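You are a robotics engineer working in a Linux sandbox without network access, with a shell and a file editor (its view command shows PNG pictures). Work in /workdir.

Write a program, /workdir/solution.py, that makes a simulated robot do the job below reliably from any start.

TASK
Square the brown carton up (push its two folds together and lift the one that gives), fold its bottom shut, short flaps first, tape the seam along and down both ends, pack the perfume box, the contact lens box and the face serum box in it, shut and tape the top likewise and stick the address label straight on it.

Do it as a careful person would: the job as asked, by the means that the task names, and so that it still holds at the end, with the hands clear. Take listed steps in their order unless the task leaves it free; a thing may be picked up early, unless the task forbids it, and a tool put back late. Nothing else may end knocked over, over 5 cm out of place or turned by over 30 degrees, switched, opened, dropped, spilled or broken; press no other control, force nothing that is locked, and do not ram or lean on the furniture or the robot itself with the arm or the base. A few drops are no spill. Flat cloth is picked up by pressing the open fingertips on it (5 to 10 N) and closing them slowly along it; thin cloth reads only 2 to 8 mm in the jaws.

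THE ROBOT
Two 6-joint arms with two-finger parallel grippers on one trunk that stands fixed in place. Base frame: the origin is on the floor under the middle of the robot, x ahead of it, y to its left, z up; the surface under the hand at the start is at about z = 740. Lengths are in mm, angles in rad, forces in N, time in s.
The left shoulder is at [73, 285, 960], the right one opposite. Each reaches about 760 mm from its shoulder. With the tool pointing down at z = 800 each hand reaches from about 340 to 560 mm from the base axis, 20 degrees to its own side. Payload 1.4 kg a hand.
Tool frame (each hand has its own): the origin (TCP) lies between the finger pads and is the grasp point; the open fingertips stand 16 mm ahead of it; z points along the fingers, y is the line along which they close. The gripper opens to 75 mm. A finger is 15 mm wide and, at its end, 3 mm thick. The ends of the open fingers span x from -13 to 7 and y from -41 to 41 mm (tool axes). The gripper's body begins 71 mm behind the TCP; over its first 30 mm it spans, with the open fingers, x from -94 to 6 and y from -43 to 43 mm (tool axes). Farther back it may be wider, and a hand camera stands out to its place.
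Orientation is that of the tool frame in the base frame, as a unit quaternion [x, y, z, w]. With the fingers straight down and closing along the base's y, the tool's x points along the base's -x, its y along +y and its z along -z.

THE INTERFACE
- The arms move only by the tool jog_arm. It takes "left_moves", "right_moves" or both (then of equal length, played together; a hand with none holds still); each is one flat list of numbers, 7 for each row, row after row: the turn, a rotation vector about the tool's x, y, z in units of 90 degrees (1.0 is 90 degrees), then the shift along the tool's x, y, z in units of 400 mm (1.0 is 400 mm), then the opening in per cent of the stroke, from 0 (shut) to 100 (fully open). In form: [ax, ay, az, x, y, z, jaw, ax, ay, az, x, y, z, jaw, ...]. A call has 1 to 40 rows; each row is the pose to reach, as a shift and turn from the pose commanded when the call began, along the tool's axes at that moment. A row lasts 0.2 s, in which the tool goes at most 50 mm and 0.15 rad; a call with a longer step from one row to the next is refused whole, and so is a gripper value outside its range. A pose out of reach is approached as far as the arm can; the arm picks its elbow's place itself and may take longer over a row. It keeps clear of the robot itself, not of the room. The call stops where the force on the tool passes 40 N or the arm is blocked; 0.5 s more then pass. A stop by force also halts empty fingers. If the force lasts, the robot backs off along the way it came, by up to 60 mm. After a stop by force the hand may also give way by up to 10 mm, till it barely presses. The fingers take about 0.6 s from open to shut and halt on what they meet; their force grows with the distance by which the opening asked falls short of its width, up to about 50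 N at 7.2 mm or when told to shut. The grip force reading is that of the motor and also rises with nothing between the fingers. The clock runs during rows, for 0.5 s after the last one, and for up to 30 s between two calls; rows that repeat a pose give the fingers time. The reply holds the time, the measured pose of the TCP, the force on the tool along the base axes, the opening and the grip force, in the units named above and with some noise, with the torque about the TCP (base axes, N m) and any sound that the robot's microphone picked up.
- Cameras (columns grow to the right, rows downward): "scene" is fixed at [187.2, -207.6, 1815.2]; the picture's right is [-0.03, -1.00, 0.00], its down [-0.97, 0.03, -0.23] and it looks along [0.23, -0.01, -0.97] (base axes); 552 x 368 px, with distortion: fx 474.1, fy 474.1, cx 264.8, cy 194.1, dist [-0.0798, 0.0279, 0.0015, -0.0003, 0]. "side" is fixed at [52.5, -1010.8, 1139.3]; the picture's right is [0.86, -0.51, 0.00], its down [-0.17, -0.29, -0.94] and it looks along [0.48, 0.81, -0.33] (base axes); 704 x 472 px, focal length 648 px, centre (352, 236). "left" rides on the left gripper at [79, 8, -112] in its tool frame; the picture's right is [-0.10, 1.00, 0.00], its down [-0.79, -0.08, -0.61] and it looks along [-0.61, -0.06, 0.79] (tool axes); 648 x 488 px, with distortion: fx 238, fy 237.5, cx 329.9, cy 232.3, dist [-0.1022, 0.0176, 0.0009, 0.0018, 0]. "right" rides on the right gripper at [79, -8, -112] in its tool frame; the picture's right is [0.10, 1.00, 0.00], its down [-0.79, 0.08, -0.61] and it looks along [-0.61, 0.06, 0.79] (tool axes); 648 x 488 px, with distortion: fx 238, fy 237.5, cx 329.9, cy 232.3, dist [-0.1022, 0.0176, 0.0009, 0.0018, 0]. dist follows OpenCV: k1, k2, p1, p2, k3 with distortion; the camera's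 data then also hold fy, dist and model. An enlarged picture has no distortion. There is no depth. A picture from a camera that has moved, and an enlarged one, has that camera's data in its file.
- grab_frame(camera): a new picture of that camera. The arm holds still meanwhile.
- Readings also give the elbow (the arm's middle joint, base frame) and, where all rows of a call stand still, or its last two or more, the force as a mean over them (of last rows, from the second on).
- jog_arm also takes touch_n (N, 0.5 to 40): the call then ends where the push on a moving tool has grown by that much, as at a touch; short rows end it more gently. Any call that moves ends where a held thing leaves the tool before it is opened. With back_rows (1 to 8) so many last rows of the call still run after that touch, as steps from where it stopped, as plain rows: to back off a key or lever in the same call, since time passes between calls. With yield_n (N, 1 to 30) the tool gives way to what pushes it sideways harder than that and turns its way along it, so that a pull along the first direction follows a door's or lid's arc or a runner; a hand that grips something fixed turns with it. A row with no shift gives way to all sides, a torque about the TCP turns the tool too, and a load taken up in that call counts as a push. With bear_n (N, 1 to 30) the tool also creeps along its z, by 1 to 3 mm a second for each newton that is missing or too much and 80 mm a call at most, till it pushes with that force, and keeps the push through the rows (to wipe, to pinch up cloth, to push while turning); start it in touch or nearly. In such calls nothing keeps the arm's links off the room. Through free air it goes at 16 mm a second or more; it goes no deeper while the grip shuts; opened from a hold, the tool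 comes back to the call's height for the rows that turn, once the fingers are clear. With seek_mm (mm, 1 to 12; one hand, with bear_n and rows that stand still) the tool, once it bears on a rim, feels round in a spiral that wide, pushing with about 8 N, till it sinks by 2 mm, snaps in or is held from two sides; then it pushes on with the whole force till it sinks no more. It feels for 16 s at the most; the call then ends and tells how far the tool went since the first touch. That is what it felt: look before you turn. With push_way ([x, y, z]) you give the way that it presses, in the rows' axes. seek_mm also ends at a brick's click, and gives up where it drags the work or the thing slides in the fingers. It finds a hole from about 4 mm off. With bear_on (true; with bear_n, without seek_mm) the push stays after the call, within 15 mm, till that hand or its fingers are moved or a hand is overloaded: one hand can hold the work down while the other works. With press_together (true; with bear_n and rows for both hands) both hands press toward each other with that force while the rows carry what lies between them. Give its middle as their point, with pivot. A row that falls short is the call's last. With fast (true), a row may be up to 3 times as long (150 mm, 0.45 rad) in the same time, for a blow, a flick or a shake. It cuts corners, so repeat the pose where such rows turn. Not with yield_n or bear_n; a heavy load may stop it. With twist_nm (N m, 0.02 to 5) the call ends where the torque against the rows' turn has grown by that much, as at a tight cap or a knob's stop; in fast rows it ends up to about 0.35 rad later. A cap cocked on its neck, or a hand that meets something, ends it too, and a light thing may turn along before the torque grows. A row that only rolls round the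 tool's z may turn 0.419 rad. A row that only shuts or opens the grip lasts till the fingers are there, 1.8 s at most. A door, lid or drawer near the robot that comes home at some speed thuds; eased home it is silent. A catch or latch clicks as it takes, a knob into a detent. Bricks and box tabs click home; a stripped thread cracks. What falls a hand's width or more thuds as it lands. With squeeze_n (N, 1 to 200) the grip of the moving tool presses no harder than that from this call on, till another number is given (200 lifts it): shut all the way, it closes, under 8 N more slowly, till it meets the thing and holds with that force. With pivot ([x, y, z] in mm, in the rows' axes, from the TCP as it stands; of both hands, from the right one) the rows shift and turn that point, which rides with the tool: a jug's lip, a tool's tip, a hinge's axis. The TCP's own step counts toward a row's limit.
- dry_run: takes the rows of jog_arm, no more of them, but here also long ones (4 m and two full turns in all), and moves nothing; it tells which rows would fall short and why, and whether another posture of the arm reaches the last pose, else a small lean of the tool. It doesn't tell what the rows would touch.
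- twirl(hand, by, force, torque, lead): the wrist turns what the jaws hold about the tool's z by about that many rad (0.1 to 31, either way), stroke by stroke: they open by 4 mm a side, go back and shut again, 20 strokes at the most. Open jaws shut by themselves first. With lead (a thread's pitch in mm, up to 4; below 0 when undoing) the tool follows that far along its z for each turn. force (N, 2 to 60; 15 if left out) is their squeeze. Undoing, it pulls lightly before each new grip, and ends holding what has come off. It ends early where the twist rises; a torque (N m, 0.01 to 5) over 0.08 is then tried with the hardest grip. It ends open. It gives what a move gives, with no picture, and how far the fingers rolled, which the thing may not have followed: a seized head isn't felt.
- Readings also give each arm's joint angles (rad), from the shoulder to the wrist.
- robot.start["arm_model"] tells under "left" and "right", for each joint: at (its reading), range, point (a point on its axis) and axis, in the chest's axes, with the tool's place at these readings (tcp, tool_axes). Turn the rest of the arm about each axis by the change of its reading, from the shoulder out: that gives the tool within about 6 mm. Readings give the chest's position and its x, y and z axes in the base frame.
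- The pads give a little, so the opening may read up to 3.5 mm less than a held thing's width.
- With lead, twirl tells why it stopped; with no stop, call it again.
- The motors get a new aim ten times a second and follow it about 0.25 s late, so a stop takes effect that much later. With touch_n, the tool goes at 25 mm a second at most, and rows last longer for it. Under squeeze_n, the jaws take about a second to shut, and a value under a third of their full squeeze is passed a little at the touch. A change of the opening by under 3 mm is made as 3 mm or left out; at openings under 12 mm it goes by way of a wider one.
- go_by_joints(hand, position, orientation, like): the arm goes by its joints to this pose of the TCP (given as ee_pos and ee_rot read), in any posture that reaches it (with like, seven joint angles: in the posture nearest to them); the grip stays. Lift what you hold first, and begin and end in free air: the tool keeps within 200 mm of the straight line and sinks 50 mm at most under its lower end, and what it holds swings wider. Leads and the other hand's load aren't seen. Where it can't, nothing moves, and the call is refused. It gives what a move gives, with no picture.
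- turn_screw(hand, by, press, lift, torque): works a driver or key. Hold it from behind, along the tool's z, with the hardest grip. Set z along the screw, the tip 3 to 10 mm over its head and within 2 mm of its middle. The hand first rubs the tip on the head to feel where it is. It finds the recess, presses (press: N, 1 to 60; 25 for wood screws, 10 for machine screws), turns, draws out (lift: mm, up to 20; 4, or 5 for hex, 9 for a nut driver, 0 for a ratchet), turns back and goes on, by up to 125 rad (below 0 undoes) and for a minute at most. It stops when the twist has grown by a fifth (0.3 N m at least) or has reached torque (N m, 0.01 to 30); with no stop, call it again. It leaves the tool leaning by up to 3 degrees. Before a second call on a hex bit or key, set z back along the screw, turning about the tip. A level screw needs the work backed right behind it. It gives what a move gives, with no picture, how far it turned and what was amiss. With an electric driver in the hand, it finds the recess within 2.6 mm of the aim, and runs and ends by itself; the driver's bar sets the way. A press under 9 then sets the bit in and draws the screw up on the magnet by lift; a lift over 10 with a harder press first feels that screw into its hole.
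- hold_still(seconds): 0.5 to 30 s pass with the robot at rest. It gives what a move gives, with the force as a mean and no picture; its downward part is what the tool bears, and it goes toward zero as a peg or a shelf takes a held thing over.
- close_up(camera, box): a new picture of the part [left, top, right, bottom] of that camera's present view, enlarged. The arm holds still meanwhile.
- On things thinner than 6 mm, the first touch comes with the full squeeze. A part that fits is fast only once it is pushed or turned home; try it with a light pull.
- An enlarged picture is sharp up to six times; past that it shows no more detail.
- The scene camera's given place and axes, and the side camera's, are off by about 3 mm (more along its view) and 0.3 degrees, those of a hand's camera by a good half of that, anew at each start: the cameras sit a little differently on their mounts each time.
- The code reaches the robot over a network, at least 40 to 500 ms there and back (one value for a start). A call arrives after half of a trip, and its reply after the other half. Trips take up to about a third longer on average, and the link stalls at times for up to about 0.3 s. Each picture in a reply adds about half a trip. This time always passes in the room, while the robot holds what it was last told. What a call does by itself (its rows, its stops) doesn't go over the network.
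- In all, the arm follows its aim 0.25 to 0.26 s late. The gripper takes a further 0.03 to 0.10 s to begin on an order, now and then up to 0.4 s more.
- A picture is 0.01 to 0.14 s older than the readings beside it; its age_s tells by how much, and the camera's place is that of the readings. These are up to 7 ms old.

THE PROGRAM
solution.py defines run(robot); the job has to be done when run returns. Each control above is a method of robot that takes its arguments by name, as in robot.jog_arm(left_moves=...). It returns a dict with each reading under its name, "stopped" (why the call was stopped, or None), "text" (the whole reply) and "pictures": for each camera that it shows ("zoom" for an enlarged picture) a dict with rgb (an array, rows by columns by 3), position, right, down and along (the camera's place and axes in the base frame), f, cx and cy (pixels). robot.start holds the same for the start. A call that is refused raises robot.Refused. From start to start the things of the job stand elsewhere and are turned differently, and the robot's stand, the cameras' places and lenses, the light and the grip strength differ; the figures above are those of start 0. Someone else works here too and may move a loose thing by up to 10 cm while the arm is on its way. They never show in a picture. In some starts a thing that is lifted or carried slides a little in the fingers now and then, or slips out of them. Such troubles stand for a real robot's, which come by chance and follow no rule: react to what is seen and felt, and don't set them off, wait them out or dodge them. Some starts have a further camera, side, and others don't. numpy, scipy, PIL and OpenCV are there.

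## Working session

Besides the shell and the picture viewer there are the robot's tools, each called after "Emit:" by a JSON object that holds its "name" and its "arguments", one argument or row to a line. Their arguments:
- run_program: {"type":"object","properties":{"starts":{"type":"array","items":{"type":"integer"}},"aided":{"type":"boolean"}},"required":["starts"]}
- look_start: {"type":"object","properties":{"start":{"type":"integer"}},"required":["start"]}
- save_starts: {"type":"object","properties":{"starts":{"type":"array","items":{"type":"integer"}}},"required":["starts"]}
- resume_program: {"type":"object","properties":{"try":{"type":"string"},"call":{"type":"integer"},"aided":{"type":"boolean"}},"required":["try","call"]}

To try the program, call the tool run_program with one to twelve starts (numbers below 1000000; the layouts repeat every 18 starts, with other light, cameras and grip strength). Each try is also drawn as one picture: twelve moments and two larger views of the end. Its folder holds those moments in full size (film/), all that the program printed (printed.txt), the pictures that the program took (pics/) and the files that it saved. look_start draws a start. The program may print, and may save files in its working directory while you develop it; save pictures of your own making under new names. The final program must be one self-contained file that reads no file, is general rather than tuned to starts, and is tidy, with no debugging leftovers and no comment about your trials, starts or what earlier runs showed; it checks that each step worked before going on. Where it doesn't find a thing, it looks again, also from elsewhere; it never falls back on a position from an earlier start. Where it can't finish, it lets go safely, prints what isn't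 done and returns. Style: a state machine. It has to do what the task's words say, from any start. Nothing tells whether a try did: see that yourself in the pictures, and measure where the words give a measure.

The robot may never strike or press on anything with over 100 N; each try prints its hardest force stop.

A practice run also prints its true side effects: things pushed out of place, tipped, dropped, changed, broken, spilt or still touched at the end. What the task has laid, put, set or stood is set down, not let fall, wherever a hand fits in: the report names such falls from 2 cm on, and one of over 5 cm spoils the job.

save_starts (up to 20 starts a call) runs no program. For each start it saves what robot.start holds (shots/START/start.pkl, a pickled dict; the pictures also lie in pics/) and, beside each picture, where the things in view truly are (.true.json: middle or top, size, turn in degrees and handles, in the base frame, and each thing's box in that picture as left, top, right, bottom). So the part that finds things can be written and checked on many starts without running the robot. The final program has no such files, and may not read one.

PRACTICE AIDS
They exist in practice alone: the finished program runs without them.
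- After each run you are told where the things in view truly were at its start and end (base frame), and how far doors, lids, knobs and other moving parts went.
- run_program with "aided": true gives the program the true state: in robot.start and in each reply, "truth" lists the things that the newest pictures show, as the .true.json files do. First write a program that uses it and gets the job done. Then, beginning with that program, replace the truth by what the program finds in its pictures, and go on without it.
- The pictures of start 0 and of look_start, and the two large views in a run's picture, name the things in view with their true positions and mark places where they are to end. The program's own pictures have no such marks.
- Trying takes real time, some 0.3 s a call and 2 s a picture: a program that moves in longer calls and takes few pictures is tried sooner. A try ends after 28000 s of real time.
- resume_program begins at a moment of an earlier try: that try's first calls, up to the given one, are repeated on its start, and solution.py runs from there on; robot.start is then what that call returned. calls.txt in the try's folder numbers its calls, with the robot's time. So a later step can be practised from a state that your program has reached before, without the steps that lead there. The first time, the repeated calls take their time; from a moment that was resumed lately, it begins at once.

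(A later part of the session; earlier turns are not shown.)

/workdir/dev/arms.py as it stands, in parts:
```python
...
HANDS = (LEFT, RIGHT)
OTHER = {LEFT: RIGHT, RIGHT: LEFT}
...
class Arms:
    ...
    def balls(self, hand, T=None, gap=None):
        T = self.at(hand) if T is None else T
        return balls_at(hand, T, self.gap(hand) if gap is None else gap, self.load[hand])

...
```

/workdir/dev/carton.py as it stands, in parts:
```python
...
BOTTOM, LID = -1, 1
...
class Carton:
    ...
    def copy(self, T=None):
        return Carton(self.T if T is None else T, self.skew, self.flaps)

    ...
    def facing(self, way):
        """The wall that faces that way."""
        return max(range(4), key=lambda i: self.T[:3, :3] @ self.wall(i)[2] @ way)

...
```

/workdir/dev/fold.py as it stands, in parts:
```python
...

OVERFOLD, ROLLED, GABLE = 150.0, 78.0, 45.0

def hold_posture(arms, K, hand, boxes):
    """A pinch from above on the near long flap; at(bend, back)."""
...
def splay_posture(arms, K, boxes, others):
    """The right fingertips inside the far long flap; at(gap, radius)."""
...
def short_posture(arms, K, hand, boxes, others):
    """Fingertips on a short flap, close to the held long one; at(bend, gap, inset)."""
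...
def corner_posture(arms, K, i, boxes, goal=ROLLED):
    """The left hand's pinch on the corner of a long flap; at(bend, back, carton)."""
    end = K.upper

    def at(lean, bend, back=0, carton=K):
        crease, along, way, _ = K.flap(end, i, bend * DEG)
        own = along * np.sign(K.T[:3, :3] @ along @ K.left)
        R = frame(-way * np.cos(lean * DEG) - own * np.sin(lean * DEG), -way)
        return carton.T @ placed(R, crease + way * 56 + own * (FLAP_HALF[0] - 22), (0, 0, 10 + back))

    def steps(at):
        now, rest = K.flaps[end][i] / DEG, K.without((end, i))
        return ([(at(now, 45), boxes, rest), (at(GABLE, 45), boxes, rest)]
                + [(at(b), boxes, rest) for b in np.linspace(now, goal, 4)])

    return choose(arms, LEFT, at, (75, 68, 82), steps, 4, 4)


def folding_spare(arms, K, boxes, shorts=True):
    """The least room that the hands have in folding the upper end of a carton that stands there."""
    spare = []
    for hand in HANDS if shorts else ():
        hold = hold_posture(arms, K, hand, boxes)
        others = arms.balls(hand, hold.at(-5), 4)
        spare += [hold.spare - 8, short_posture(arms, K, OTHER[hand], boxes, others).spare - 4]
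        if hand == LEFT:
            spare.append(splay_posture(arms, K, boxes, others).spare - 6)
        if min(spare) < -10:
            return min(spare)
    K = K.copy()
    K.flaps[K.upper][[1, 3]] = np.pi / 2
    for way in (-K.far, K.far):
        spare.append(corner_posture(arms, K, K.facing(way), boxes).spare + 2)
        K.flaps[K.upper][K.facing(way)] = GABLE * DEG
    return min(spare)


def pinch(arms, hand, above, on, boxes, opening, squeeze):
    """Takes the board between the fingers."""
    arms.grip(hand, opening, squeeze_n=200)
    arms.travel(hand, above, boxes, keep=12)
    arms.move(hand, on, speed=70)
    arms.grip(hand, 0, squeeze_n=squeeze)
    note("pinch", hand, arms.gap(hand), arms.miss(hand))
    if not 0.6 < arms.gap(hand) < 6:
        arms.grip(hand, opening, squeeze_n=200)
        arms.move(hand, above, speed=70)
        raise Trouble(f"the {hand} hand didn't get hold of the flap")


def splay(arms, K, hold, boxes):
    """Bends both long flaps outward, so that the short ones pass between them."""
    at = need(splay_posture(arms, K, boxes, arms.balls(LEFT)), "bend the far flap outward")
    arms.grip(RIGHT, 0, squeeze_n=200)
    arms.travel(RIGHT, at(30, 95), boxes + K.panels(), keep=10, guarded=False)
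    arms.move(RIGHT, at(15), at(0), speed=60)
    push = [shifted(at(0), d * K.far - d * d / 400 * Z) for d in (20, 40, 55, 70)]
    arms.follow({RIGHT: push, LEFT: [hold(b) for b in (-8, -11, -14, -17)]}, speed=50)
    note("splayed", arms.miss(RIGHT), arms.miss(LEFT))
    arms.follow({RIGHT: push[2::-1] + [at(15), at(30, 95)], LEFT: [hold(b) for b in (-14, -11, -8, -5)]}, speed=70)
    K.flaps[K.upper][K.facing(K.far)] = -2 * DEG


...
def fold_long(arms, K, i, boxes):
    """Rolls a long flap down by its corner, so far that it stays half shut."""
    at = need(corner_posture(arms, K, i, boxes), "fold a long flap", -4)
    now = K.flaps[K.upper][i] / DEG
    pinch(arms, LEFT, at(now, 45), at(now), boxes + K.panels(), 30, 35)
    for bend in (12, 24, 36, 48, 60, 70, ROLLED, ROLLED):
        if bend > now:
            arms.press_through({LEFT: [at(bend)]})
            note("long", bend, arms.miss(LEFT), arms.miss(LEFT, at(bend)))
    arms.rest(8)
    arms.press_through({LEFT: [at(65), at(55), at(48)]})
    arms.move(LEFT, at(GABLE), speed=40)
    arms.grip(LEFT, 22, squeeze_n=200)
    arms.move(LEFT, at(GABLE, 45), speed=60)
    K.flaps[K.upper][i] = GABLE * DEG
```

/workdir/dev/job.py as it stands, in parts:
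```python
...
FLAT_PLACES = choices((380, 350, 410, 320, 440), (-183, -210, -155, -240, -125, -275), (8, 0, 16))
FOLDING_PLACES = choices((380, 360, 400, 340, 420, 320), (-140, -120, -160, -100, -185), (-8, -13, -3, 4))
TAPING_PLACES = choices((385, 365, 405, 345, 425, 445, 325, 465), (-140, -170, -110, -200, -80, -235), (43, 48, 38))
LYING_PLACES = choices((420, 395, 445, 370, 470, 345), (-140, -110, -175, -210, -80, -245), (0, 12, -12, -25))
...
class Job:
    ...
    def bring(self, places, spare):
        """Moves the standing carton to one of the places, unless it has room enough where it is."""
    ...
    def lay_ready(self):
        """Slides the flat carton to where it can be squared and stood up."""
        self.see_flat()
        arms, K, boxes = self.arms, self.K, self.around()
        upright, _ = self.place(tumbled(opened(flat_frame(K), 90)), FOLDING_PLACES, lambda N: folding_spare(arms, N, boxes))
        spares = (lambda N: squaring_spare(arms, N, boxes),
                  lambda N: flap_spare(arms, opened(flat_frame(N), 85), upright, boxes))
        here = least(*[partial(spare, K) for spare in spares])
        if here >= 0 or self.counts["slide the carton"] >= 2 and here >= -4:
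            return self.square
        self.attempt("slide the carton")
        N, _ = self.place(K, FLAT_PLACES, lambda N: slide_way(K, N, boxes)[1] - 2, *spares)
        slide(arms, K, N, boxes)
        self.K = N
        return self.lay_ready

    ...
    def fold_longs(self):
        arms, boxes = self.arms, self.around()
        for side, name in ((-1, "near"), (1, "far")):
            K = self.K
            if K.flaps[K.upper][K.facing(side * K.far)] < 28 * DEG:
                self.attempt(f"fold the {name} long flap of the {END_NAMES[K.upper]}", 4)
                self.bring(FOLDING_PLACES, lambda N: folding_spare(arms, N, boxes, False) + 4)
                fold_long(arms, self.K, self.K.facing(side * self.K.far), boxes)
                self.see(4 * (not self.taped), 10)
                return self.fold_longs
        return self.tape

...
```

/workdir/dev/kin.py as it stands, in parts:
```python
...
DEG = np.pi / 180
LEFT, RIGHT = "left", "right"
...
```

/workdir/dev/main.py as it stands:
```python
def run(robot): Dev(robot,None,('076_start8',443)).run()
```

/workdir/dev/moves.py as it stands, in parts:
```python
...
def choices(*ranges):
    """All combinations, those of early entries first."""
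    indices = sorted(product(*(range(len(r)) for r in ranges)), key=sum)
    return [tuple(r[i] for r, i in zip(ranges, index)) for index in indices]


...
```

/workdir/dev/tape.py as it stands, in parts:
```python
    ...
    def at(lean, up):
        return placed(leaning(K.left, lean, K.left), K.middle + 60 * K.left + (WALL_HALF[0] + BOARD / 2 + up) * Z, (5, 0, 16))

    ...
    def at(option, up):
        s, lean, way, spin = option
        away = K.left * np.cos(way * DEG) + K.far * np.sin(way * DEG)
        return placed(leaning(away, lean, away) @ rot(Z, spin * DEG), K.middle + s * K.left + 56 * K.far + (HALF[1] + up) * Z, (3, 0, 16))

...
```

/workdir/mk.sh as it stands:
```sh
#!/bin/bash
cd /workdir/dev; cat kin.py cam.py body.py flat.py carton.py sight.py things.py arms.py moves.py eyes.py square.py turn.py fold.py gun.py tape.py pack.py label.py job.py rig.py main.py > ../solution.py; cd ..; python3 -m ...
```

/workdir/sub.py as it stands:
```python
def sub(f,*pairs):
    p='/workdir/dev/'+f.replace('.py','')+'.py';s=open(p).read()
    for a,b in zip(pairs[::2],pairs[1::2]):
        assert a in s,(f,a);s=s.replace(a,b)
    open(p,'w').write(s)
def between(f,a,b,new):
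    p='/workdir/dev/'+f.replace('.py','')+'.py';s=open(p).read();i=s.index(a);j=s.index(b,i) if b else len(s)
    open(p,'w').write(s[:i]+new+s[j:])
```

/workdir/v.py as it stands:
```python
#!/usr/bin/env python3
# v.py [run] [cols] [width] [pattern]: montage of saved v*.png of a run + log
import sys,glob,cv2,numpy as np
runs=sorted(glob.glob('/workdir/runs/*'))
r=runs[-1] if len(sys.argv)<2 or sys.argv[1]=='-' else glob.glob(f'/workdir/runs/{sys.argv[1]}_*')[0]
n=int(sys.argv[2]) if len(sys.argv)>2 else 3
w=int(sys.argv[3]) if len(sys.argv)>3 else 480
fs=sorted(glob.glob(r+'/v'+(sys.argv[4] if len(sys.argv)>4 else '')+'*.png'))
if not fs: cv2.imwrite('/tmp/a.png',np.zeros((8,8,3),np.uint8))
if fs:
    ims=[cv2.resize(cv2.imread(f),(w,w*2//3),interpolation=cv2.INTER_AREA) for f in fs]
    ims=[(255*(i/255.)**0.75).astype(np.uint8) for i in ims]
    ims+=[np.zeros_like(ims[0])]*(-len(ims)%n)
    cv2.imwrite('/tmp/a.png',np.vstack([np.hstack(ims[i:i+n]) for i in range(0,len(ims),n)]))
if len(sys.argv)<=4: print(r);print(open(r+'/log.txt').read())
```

```bash
cd /workdir && cat > /tmp/e.py <<'E'
from sub import *
between('fold','def folding_spare(','def pinch(','''def shorts_spare(arms, K, boxes):
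    """The least room that the hands have in folding the upper short flaps of a carton that stands there."""
    spare = []
    for hand in HANDS:
        hold = hold_posture(arms, K, hand, boxes)
        others = arms.balls(hand, hold.at(-5), 4)
        spare += [hold.spare - 8, short_posture(arms, K, OTHER[hand], boxes, others).spare - 4]
        if hand == LEFT:
            spare.append(splay_posture(arms, K, boxes, others).spare - 6)
        if min(spare) < -10:
            break
    return min(spare)


def longs_spare(arms, K, boxes):
    """The same for the long flaps that are still upright."""
    K, spare = K.copy(), np.inf
    for i in (K.facing(-K.far), K.facing(K.far)):
        if K.flaps[K.upper][i] < HALF_SHUT * DEG:
            spare = min(spare, corner_posture(arms, K, i, boxes).spare)
            K.flaps[K.upper][i] = GABLE * DEG
    return spare


''')
sub('fold','OVERFOLD, ROLLED, GABLE = 150.0, 78.0, 45.0','OVERFOLD, ROLLED, GABLE, HALF_SHUT = 150.0, 78.0, 45.0, 30.0',
 '(75, 68, 82), steps, 4, 4)','(80, 72, 86, 64), steps, 4, 6)','"fold a long flap", -4)','"fold a long flap", -3)',
 '''for d in (20, 40, 55, 70)]''','''for d in np.linspace(20, 70 if K.upper == BOTTOM else 58, 4)]''')
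sub('job','folding_spare(arms, N, boxes, False) + 4','longs_spare(arms, N, boxes)','folding_spare','shorts_spare','< 28 * DEG','< HALF_SHUT * DEG',
 'self.bring(FOLDING_PLACES, lambda N: longs_spare','self.bring(LONG_PLACES, lambda N: longs_spare','FOLDING_PLACES','SHORT_PLACES',
 'TAPING_PLACES = ','LONG_PLACES = choices((380, 400, 360, 420, 340), (-200, -170, -230, -260, -290), (-8, -2, -13, 5))\nTAPING_PLACES = ')
E
python3 /tmp/e.py && printf "def run(robot): Dev(robot,None,('077_start8',579)).run()\n" > dev/main.py && ./mk.sh && python3 -c "import solution"; cat dev/tape.py
```

```text
# ---------------------------------------------------------------- taping

PAST_END, TAIL, HEELED = HALF[0] + 12, 46.0, 60.0


def gun_at(K, s, u, beta):
    """The gun with its roller s to the left of the carton's middle and u over its top, tilted by beta from hanging."""
    nose = -Z * np.cos(beta * DEG) - K.left * np.sin(beta * DEG)
    return placed(frame(-K.far, nose), K.middle + s * K.left + (HALF[1] + u) * Z, ROLLER)


def straddle_posture(arms, K, boxes):
    """The open left hand astride the seam; at(height)."""

    def at(lean, up):
        return placed(leaning(K.left, lean, K.left), K.middle + 60 * K.left + (WALL_HALF[0] + BOARD / 2 + up) * Z, (5, 0, 16))

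    return choose(arms, LEFT, at, (35, 45, 25), lambda at: [(at(up), boxes, []) for up in (70, 0)], 75, 12)


def pin_posture(arms, K, grip, boxes):
    """The left fingertips on the far flap, out of the gun's way; at(height)."""
    sweep = np.vstack([arms.balls(RIGHT, gun_at(K, *stop) @ grip, 22) for stop in
                       ((0, 12, 0), (50, 12, 10), (100, 5, 30), (125, 10, 46), (120, -55, 50), (125, -55, 15))])

    def at(option, up):
        s, lean, way, spin = option
        away = K.left * np.cos(way * DEG) + K.far * np.sin(way * DEG)
        return placed(leaning(away, lean, away) @ rot(Z, spin * DEG), K.middle + s * K.left + 56 * K.far + (HALF[1] + up) * Z, (3, 0, 16))

    options = choices((20, 0, 40), (45, 38), (45, 60, 75), (-45, -70, -90))
    return choose(arms, LEFT, at, options, lambda at: [(at(up), boxes, []) for up in (30, -12)], 0, 20, sweep)


def taping_spare(arms, K, boxes):
    """The least room that the hands have in taping a carton that stands there."""
    held, arms.load[RIGHT] = arms.load[RIGHT], carried(TAPING_GRIP, GUN_BALLS)
    stops = ((-160, -45, -30), (-PAST_END, -TAIL, -30), (-PAST_END, 25, -15), (-60, 12, -6), (0, 12, 0), (45, 12, 10), (95, 12, 30),
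             (PAST_END + 10, 15, 50), (PAST_END - 25, -TAIL, HEELED), (PAST_END, -TAIL, 26), (HALF[0] + 45, 60, 15))
    steps = [(gun_at(K, *stop) @ TAPING_GRIP, boxes, []) for stop in stops]
    wrist = max(arms.solve(RIGHT, T)[0][4] for T, _, _ in steps) / DEG
    spare = [score(arms, RIGHT, steps, 22, None, 20, -np.inf) - 8, 2 * (163 - wrist)]
    if min(spare) > -10:
        spare += [straddle_posture(arms, K, boxes).spare - 6, pin_posture(arms, K, TAPING_GRIP, boxes).spare - 10]
    arms.load[RIGHT] = held
    return min(spare)


class Taper:
    """Lays one strip with the gun in the right hand, from the right end wall over the seam to the left one.

    A stop of the roller is (s, u, beta, along, up): its place as in gun_at, and its push in newtons.
    """

    def __init__(self, arms, eyes, K, grip, boxes):
        self.arms, self.eyes, self.K, self.grip, self.boxes = arms, eyes, K, grip, boxes
        self.axes = np.column_stack([K.far, K.left, Z])
        self.aside = 0.0

    def aim(self, s, u, beta, along=0, up=0):
        pushes = (GUN_WEIGHT[0], GUN_WEIGHT[1] * Z), (ROLLER, along * self.K.left + up * Z)
        T = shifted(gun_at(self.K, s, u, beta), self.aside * self.K.far) @ self.grip
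        return self.arms.exerting(RIGHT, T, *[(apply(inv(self.grip), p), force) for p, force in pushes])

    def lead(self, *stop, speed=30):
        """Takes the roller to a stop and tells where it got to: beyond the seam, to the left, above the top."""
        arms = self.arms
        if arms.move(RIGHT, self.aim(*stop), speed=speed):
            raise Trouble("the tape gun met something")
        where = (apply(arms.at(RIGHT) @ inv(self.grip), ROLLER) - self.K.middle) @ self.axes - HALF[1] * Z
        self.aside -= 0.4 * np.clip(where[0], -6, 6)
        self.grip = check_grip(arms, self.eyes, self.grip)
        G = arms.at(RIGHT) @ inv(self.grip)
        where = (apply(G, ROLLER) - self.K.middle) @ self.axes - HALF[1] * Z
        0 and note("roller", np.round(stop).astype(int), where, (G[:3, 2] @ self.axes)[1:] / DEG, "grip", difference(TAPING_GRIP, self.grip)[1] / DEG, self.grip[[0, 2], 3], self.aside)
        return where

    def reach(self, s, u, beta, way, there):
        """Leads the roller on, against the tape's pull, till it is there."""
        for pull in (0.5, 2, 3.5, 5):
            if there(self.lead(s, u, beta, *np.multiply(way, pull))):
                return
        raise Trouble("the roller didn't get round the corner")

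    def flatten(self):
        arms = self.arms
        at = need(straddle_posture(arms, self.K, self.boxes), "hold the flaps down")
        arms.grip(LEFT, STROKE, squeeze_n=200)
        arms.travel(LEFT, at(75), self.boxes + self.K.panels(), keep=10)
        for up, gap in ((40, 75), (28, 72), (18, 62), (9, 50), (3, 40), (0, 36)):
            arms.jaw[LEFT] = gap / STROKE * 100
            arms.press_through({LEFT: [at(up)]})
        arms.move(LEFT, arms.exerting(LEFT, arms.aim(LEFT), (TIP, -9 * Z)), speed=40)
        note("flat", arms.miss(LEFT, at(0)) @ self.axes, arms.felt(LEFT, TIP) @ self.axes)
        self.K.flaps[self.K.upper][:] = np.pi / 2
        return at

    def stick(self):
        """Presses the tape's end on the right wall and rolls up it; the tape is heard once it holds."""
        for push in (6, 8, 11):
            self.lead(-PAST_END - 22, -TAIL, -30, speed=60)
            self.lead(-PAST_END - 10, -TAIL, -30, speed=60)
            self.arms.heard = ""
            self.lead(-PAST_END, -TAIL, -30, push, 0)
            self.lead(-PAST_END, -26, -26, push, 1)
            self.lead(-PAST_END, -8, -22, push - 1, 1.5)
            if "rip" in self.arms.heard:
                return
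        raise Trouble("the tape didn't stick to the end wall")

    def pin(self):
        """Moves the left hand out of the seam's way, and holds the carton down with it."""
        arms = self.arms
        at = need(pin_posture(arms, self.K, self.grip, self.boxes), "hold the carton down")
        arms.grip(LEFT, 0)
        arms.travel(LEFT, at(30), self.boxes + self.K.panels(), keep=10, guarded=False)
        arms.move(LEFT, at(2), speed=50)
        before = arms.miss(LEFT, at(0))
        arms.move(LEFT, arms.exerting(LEFT, at(0), (TIP, -15 * Z)), speed=40)
        sway = (arms.miss(LEFT, at(0)) - before) @ self.K.far
        note("pin", before @ self.axes, arms.miss(LEFT, at(0)) @ self.axes, arms.felt(LEFT, TIP) @ self.axes)
        if abs(sway) > 6 and self.K.upper == BOTTOM:
            self.K.T = shifted(self.K.T, sway * self.K.far)
        return at

    def cut(self):
        """Tips the gun till its blade bites."""
        self.arms.heard = ""
        for beta in (48, 40, 32, 24):
            blade = gun_at(self.K, 0, 0, beta)[:3, :3] @ (BLADE - ROLLER) @ self.K.left
            self.lead(HALF[0] + max(12, -blade), -TAIL, beta, -4.5, -1.5, speed=40)
            if "snap" in self.arms.heard:
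                return

    def lay(self):
        arms = self.arms
        arms.travel(RIGHT, self.aim(-160, -TAIL, -30), self.boxes + self.K.panels(), keep=20)
        astride = self.flatten()
        self.grip = check_grip(arms, self.eyes, self.grip)
        self.stick()
        self.reach(-PAST_END, 20, -15, (0, 1), lambda where: where[2] > 15)
        self.reach(-100, 18, -12, (1, 0.3), lambda where: where[1] > -106 and where[2] > 11)
        for s in (-95, -72, -48, -24, 0):
            self.lead(s, 12, s / 10, 0.7, -7)
        arms.move(LEFT, shifted(astride(45), 15 * self.K.left), speed=60)
        pin = self.pin()
        for s, beta in ((24, 5), (48, 12), (72, 21), (94, 30)):
            self.lead(s, 12, beta, 0.7, -7)
        self.lead(102, 13, 36, 0.7, 0)
        self.reach(PAST_END + 6, 13, 50, (1, 0), lambda where: where[1] > PAST_END + 2)
        self.reach(PAST_END + 6, -3, HEELED, (0.3, -1), lambda where: where[2] < 0)
        for u in (-10, -28, -TAIL):
            self.lead(PAST_END, u, HEELED, -6, -1.5)
        self.cut()
        self.lead(HALF[0] + 55, -TAIL, 30)
        self.lead(HALF[0] + 55, 60, 20, speed=60)
        arms.travel(RIGHT, self.aim(-100, 60, -10), self.boxes + self.K.panels(), keep=20, guarded=False)
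        arms.move(LEFT, pin(30), speed=50)


def seam_taped(view, K):
    """The share of the seam's length along which the picture shows tape."""
    top = pose(frame(Z, K.left), K.middle + HALF[1] * Z)
    mask = view.mask(TAPE)
    return np.mean([shows(view, mask, face(top, s - 8, s + 8, -18, 18, 0))[0] > 0.5 for s in np.linspace(-90, 90, 10)])


def tail_taped(arms, eyes, K, hand, boxes):
    """The share of tape, as the hand's camera sees it, on the upper part of the end wall on its side."""
    own = SIDE[hand] * K.left
    wall = pose(frame(own, -Z), K.middle + HALF[0] * own + HALF[1] * Z)
    eyes.go_looking(hand, wall[:3, 3] - 20 * Z, -own - 0.8 * Z, (200, 240, 170), boxes)
    view = eyes.look(hand)
    keep(view, "tail")
    return shows(view, view.mask(TAPE), face(wall, 6, 30, -16, 16, 0))[0]
```

Emit:
{"name": "resume_program", "arguments": {
  "try": "077_start8",
  "call": 579
}}

```text
start 8: the program ran to its end; ended at 1396 s after 207 calls; force stops 0; side effects: none; picture: runs/078_start8/film.png
truly, at the start (base frame, mm): brown carton middle [340.0, -108.0, 742.0], turned -79.0 degrees; perfume box middle [357.0, 194.0, 758.0], turned 119.0 degrees; brown carton inside top [296.0, -117.0, 818.0], turned -79.0 degrees; contact lens box middle [272.0, 184.0, 753.0], turned 95.0 degrees; face serum box middle [526.0, 264.0, 757.0], turned -100.0 degrees; address label middle [535.0, 101.0, 815.0], turned -118.0 degrees; brown carton left wall middle [334.0, -79.0, 748.0], turned to 2.0 degrees (shut 90.0, open 0.0); brown carton left bottom flap middle [251.0, -96.0, 748.0], turned to 0.0 degrees (shut 90.0, open 0.0); brown carton front bottom flap middle [253.0, -126.0, 742.0], turned to 0.0 degrees (shut 90.0, open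 0.0); brown carton left top flap middle [417.0, -62.0, 748.0], turned to 0.0 degrees (shut 90.0, open 0.0); brown carton back wall middle [370.0, -255.0, 751.0], turned to 178.0 degrees (shut 90.0, open 0.0); brown carton front top flap middle [427.0, -91.0, 742.0], turned to 0.0 degrees (shut 90.0, open 0.0); brown carton back bottom flap middle [283.0, -273.0, 751.0], turned to 0.0 degrees (shut 90.0, open 0.0); brown carton right wall middle [376.0, -285.0, 744.0], turned to 2.0 degrees (shut 90.0, open 0.0); brown carton right bottom flap middle [293.0, -302.0, 744.0], turned to -0.0 degrees (shut 90.0, open 0.0); brown carton back top flap middle [457.0, -238.0, 751.0], turned to 0.0 degrees (shut 90.0, open 0.0)
truly, at the end (base frame, mm): brown carton middle [421.0, -89.0, 792.0], turned -52.0 degrees; contact lens box middle [321.0, -171.0, 760.0], turned 129.0 degrees; address label middle [334.0, -159.0, 845.0], turned -142.0 degrees; red tape gun middle [454.0, -497.0, 769.0], turned 33.0 degrees
truly, parts that move: brown carton left wall turns from 90 (shut) to 0 (open) degrees: 2 at the start, 2 to 88.6 on the way, 88.6 at the end; brown carton left bottom flap turns from 90 (shut) to 0 (open) degrees: 0 at the start, 0 to 89.9 on the way, 89.7 at the end; brown carton front bottom flap turns from 90 (shut) to 0 (open) degrees: 0 at the start, 0 to 90.2 on the way, 90 at the end; brown carton left top flap turns from 90 (shut) to 0 (open) degrees: 0 at the start, -1.3 to 141.3 on the way, 89.9 at the end; brown carton back wall turns from 90 (shut) to 0 (open) degrees: 178 at the start, 91.4 to 178 on the way, 91.4 at the end; brown carton front top flap turns from 90 (shut) to 0 (open) degrees: 0 at the start, -42.9 to 90.3 on the way, 90.2 at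 the end; brown carton back bottom flap turns from 90 (shut) to 0 (open) degrees: 0 at the start, 0 to 90.2 on the way, 90 at the end; brown carton right wall turns from 90 (shut) to 0 (open) degrees: 2 at the start, 2 to 88.6 on the way, 88.6 at the end
```

```bash
cd /workdir && ./v.py - 4 400 | cut -c1-170 | grep -v "\. long [1-6]\|\. short 45\|\.rip\|carry" | head -56
```

```text
/workdir/runs/078_start8
fold_longs n=579 t=0 cpu=1
  . place 380 -200 U yaw -8 skew 90 [-16  87  43  87] 6
  . seen 379 -197 U yaw -6 skew 90 [-17  87  43  87] 0.92
  . pinch left 2.8 [0.1 2.3 0.8]
  . long 70 [-3.1 -0.8  9.5] [-1.7 -0.3  1.3]
  . long 78.0 [-3.7 -0.2 10.8] [-0.5  0.5  1.2]
  . long 78.0 [-3.6 -0.6 11.2] [ 0.1 -0.3  0.3]
  . seen 376 -198 U yaw -6 skew 90 [44 87 44 87] 0.92
fold_longs n=617 t=1131 cpu=4
  . place 365 -140 U yaw 38 skew 90 [44 87 44 87] 4.0
  . seen 365 -139 U yaw 39 skew 90 [43 87 44 87] 0.94
  . gun [ 447.6 -498.8] 0.8
  . grip [ 0.  -0.7  0.   0.4  0.8 -0. ]
  . flat [-1.8 -2.7 -1.2] [  0.5   7.  -10.6]
  . pin [1.7 0.9 3.3] [ 0.8  2.2 -1.2] [  0.9   1.  -14.6]
   TEXT[702] right hand out of reach, approached as far as the arm can: row 9 (row 9: the arm would meet the robot's body; short by 3.0 mm and 0.017 rad)
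  .snap
check_tape n=725 t=1290 cpu=9
  . seen 364 -138 U yaw 39 skew 90 [90 90 90 90] 0.83
  . tape 1.0 1.0 1.0
peel_label n=735 t=1314 cpu=10
  . label 0.3
stick_label n=750 t=1344 cpu=11
  . seen 364 -140 U yaw 39 skew 90 [90 90 90 90] 0.82
tidy n=782 t=1394 cpu=12
END 1394.1 putting the tape gun back
```

View /tmp/a.png

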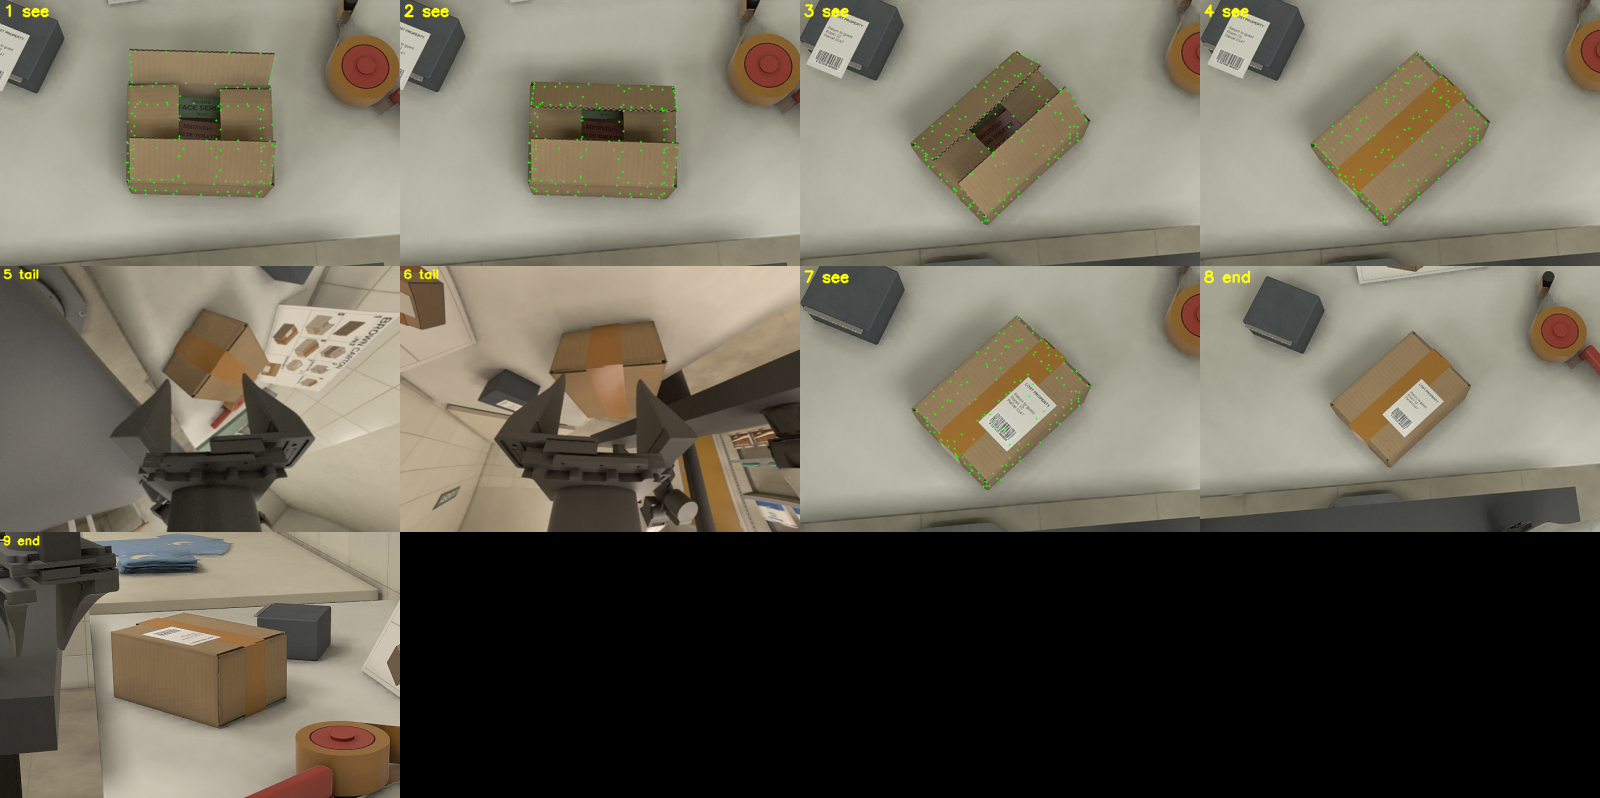

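```bash
cd /workdir; ls; wc -l dev/*.py; cat mk.sh; cat dev/main.py
```

```text
__pycache__
dev
log.txt
mk.sh
pics
runs
shots
solution.py
start0
sub.py
v.py
   264 dev/arms.py
    57 dev/body.py
   231 dev/cam.py
    97 dev/carton.py
   107 dev/eyes.py
    70 dev/fake.py
    37 dev/flat.py
   183 dev/fold.py
   128 dev/gun.py
   525 dev/job.py
   131 dev/kin.py
    38 dev/lab.py
   100 dev/label.py
     1 dev/main.py
    75 dev/moves.py
   110 dev/pack.py
    72 dev/rig.py
   140 dev/sight.py
   180 dev/square.py
   176 dev/tape.py
    85 dev/things.py
   154 dev/turn.py
  2961 total
#!/bin/bash
cd /workdir/dev; cat kin.py cam.py body.py flat.py carton.py sight.py things.py arms.py moves.py eyes.py square.py turn.py fold.py gun.py tape.py pack.py label.py job.py rig.py main.py > ../solution.py; cd ..; python3 -m py_compile solution.py
def run(robot): Dev(robot,None,('077_start8',579)).run()
```

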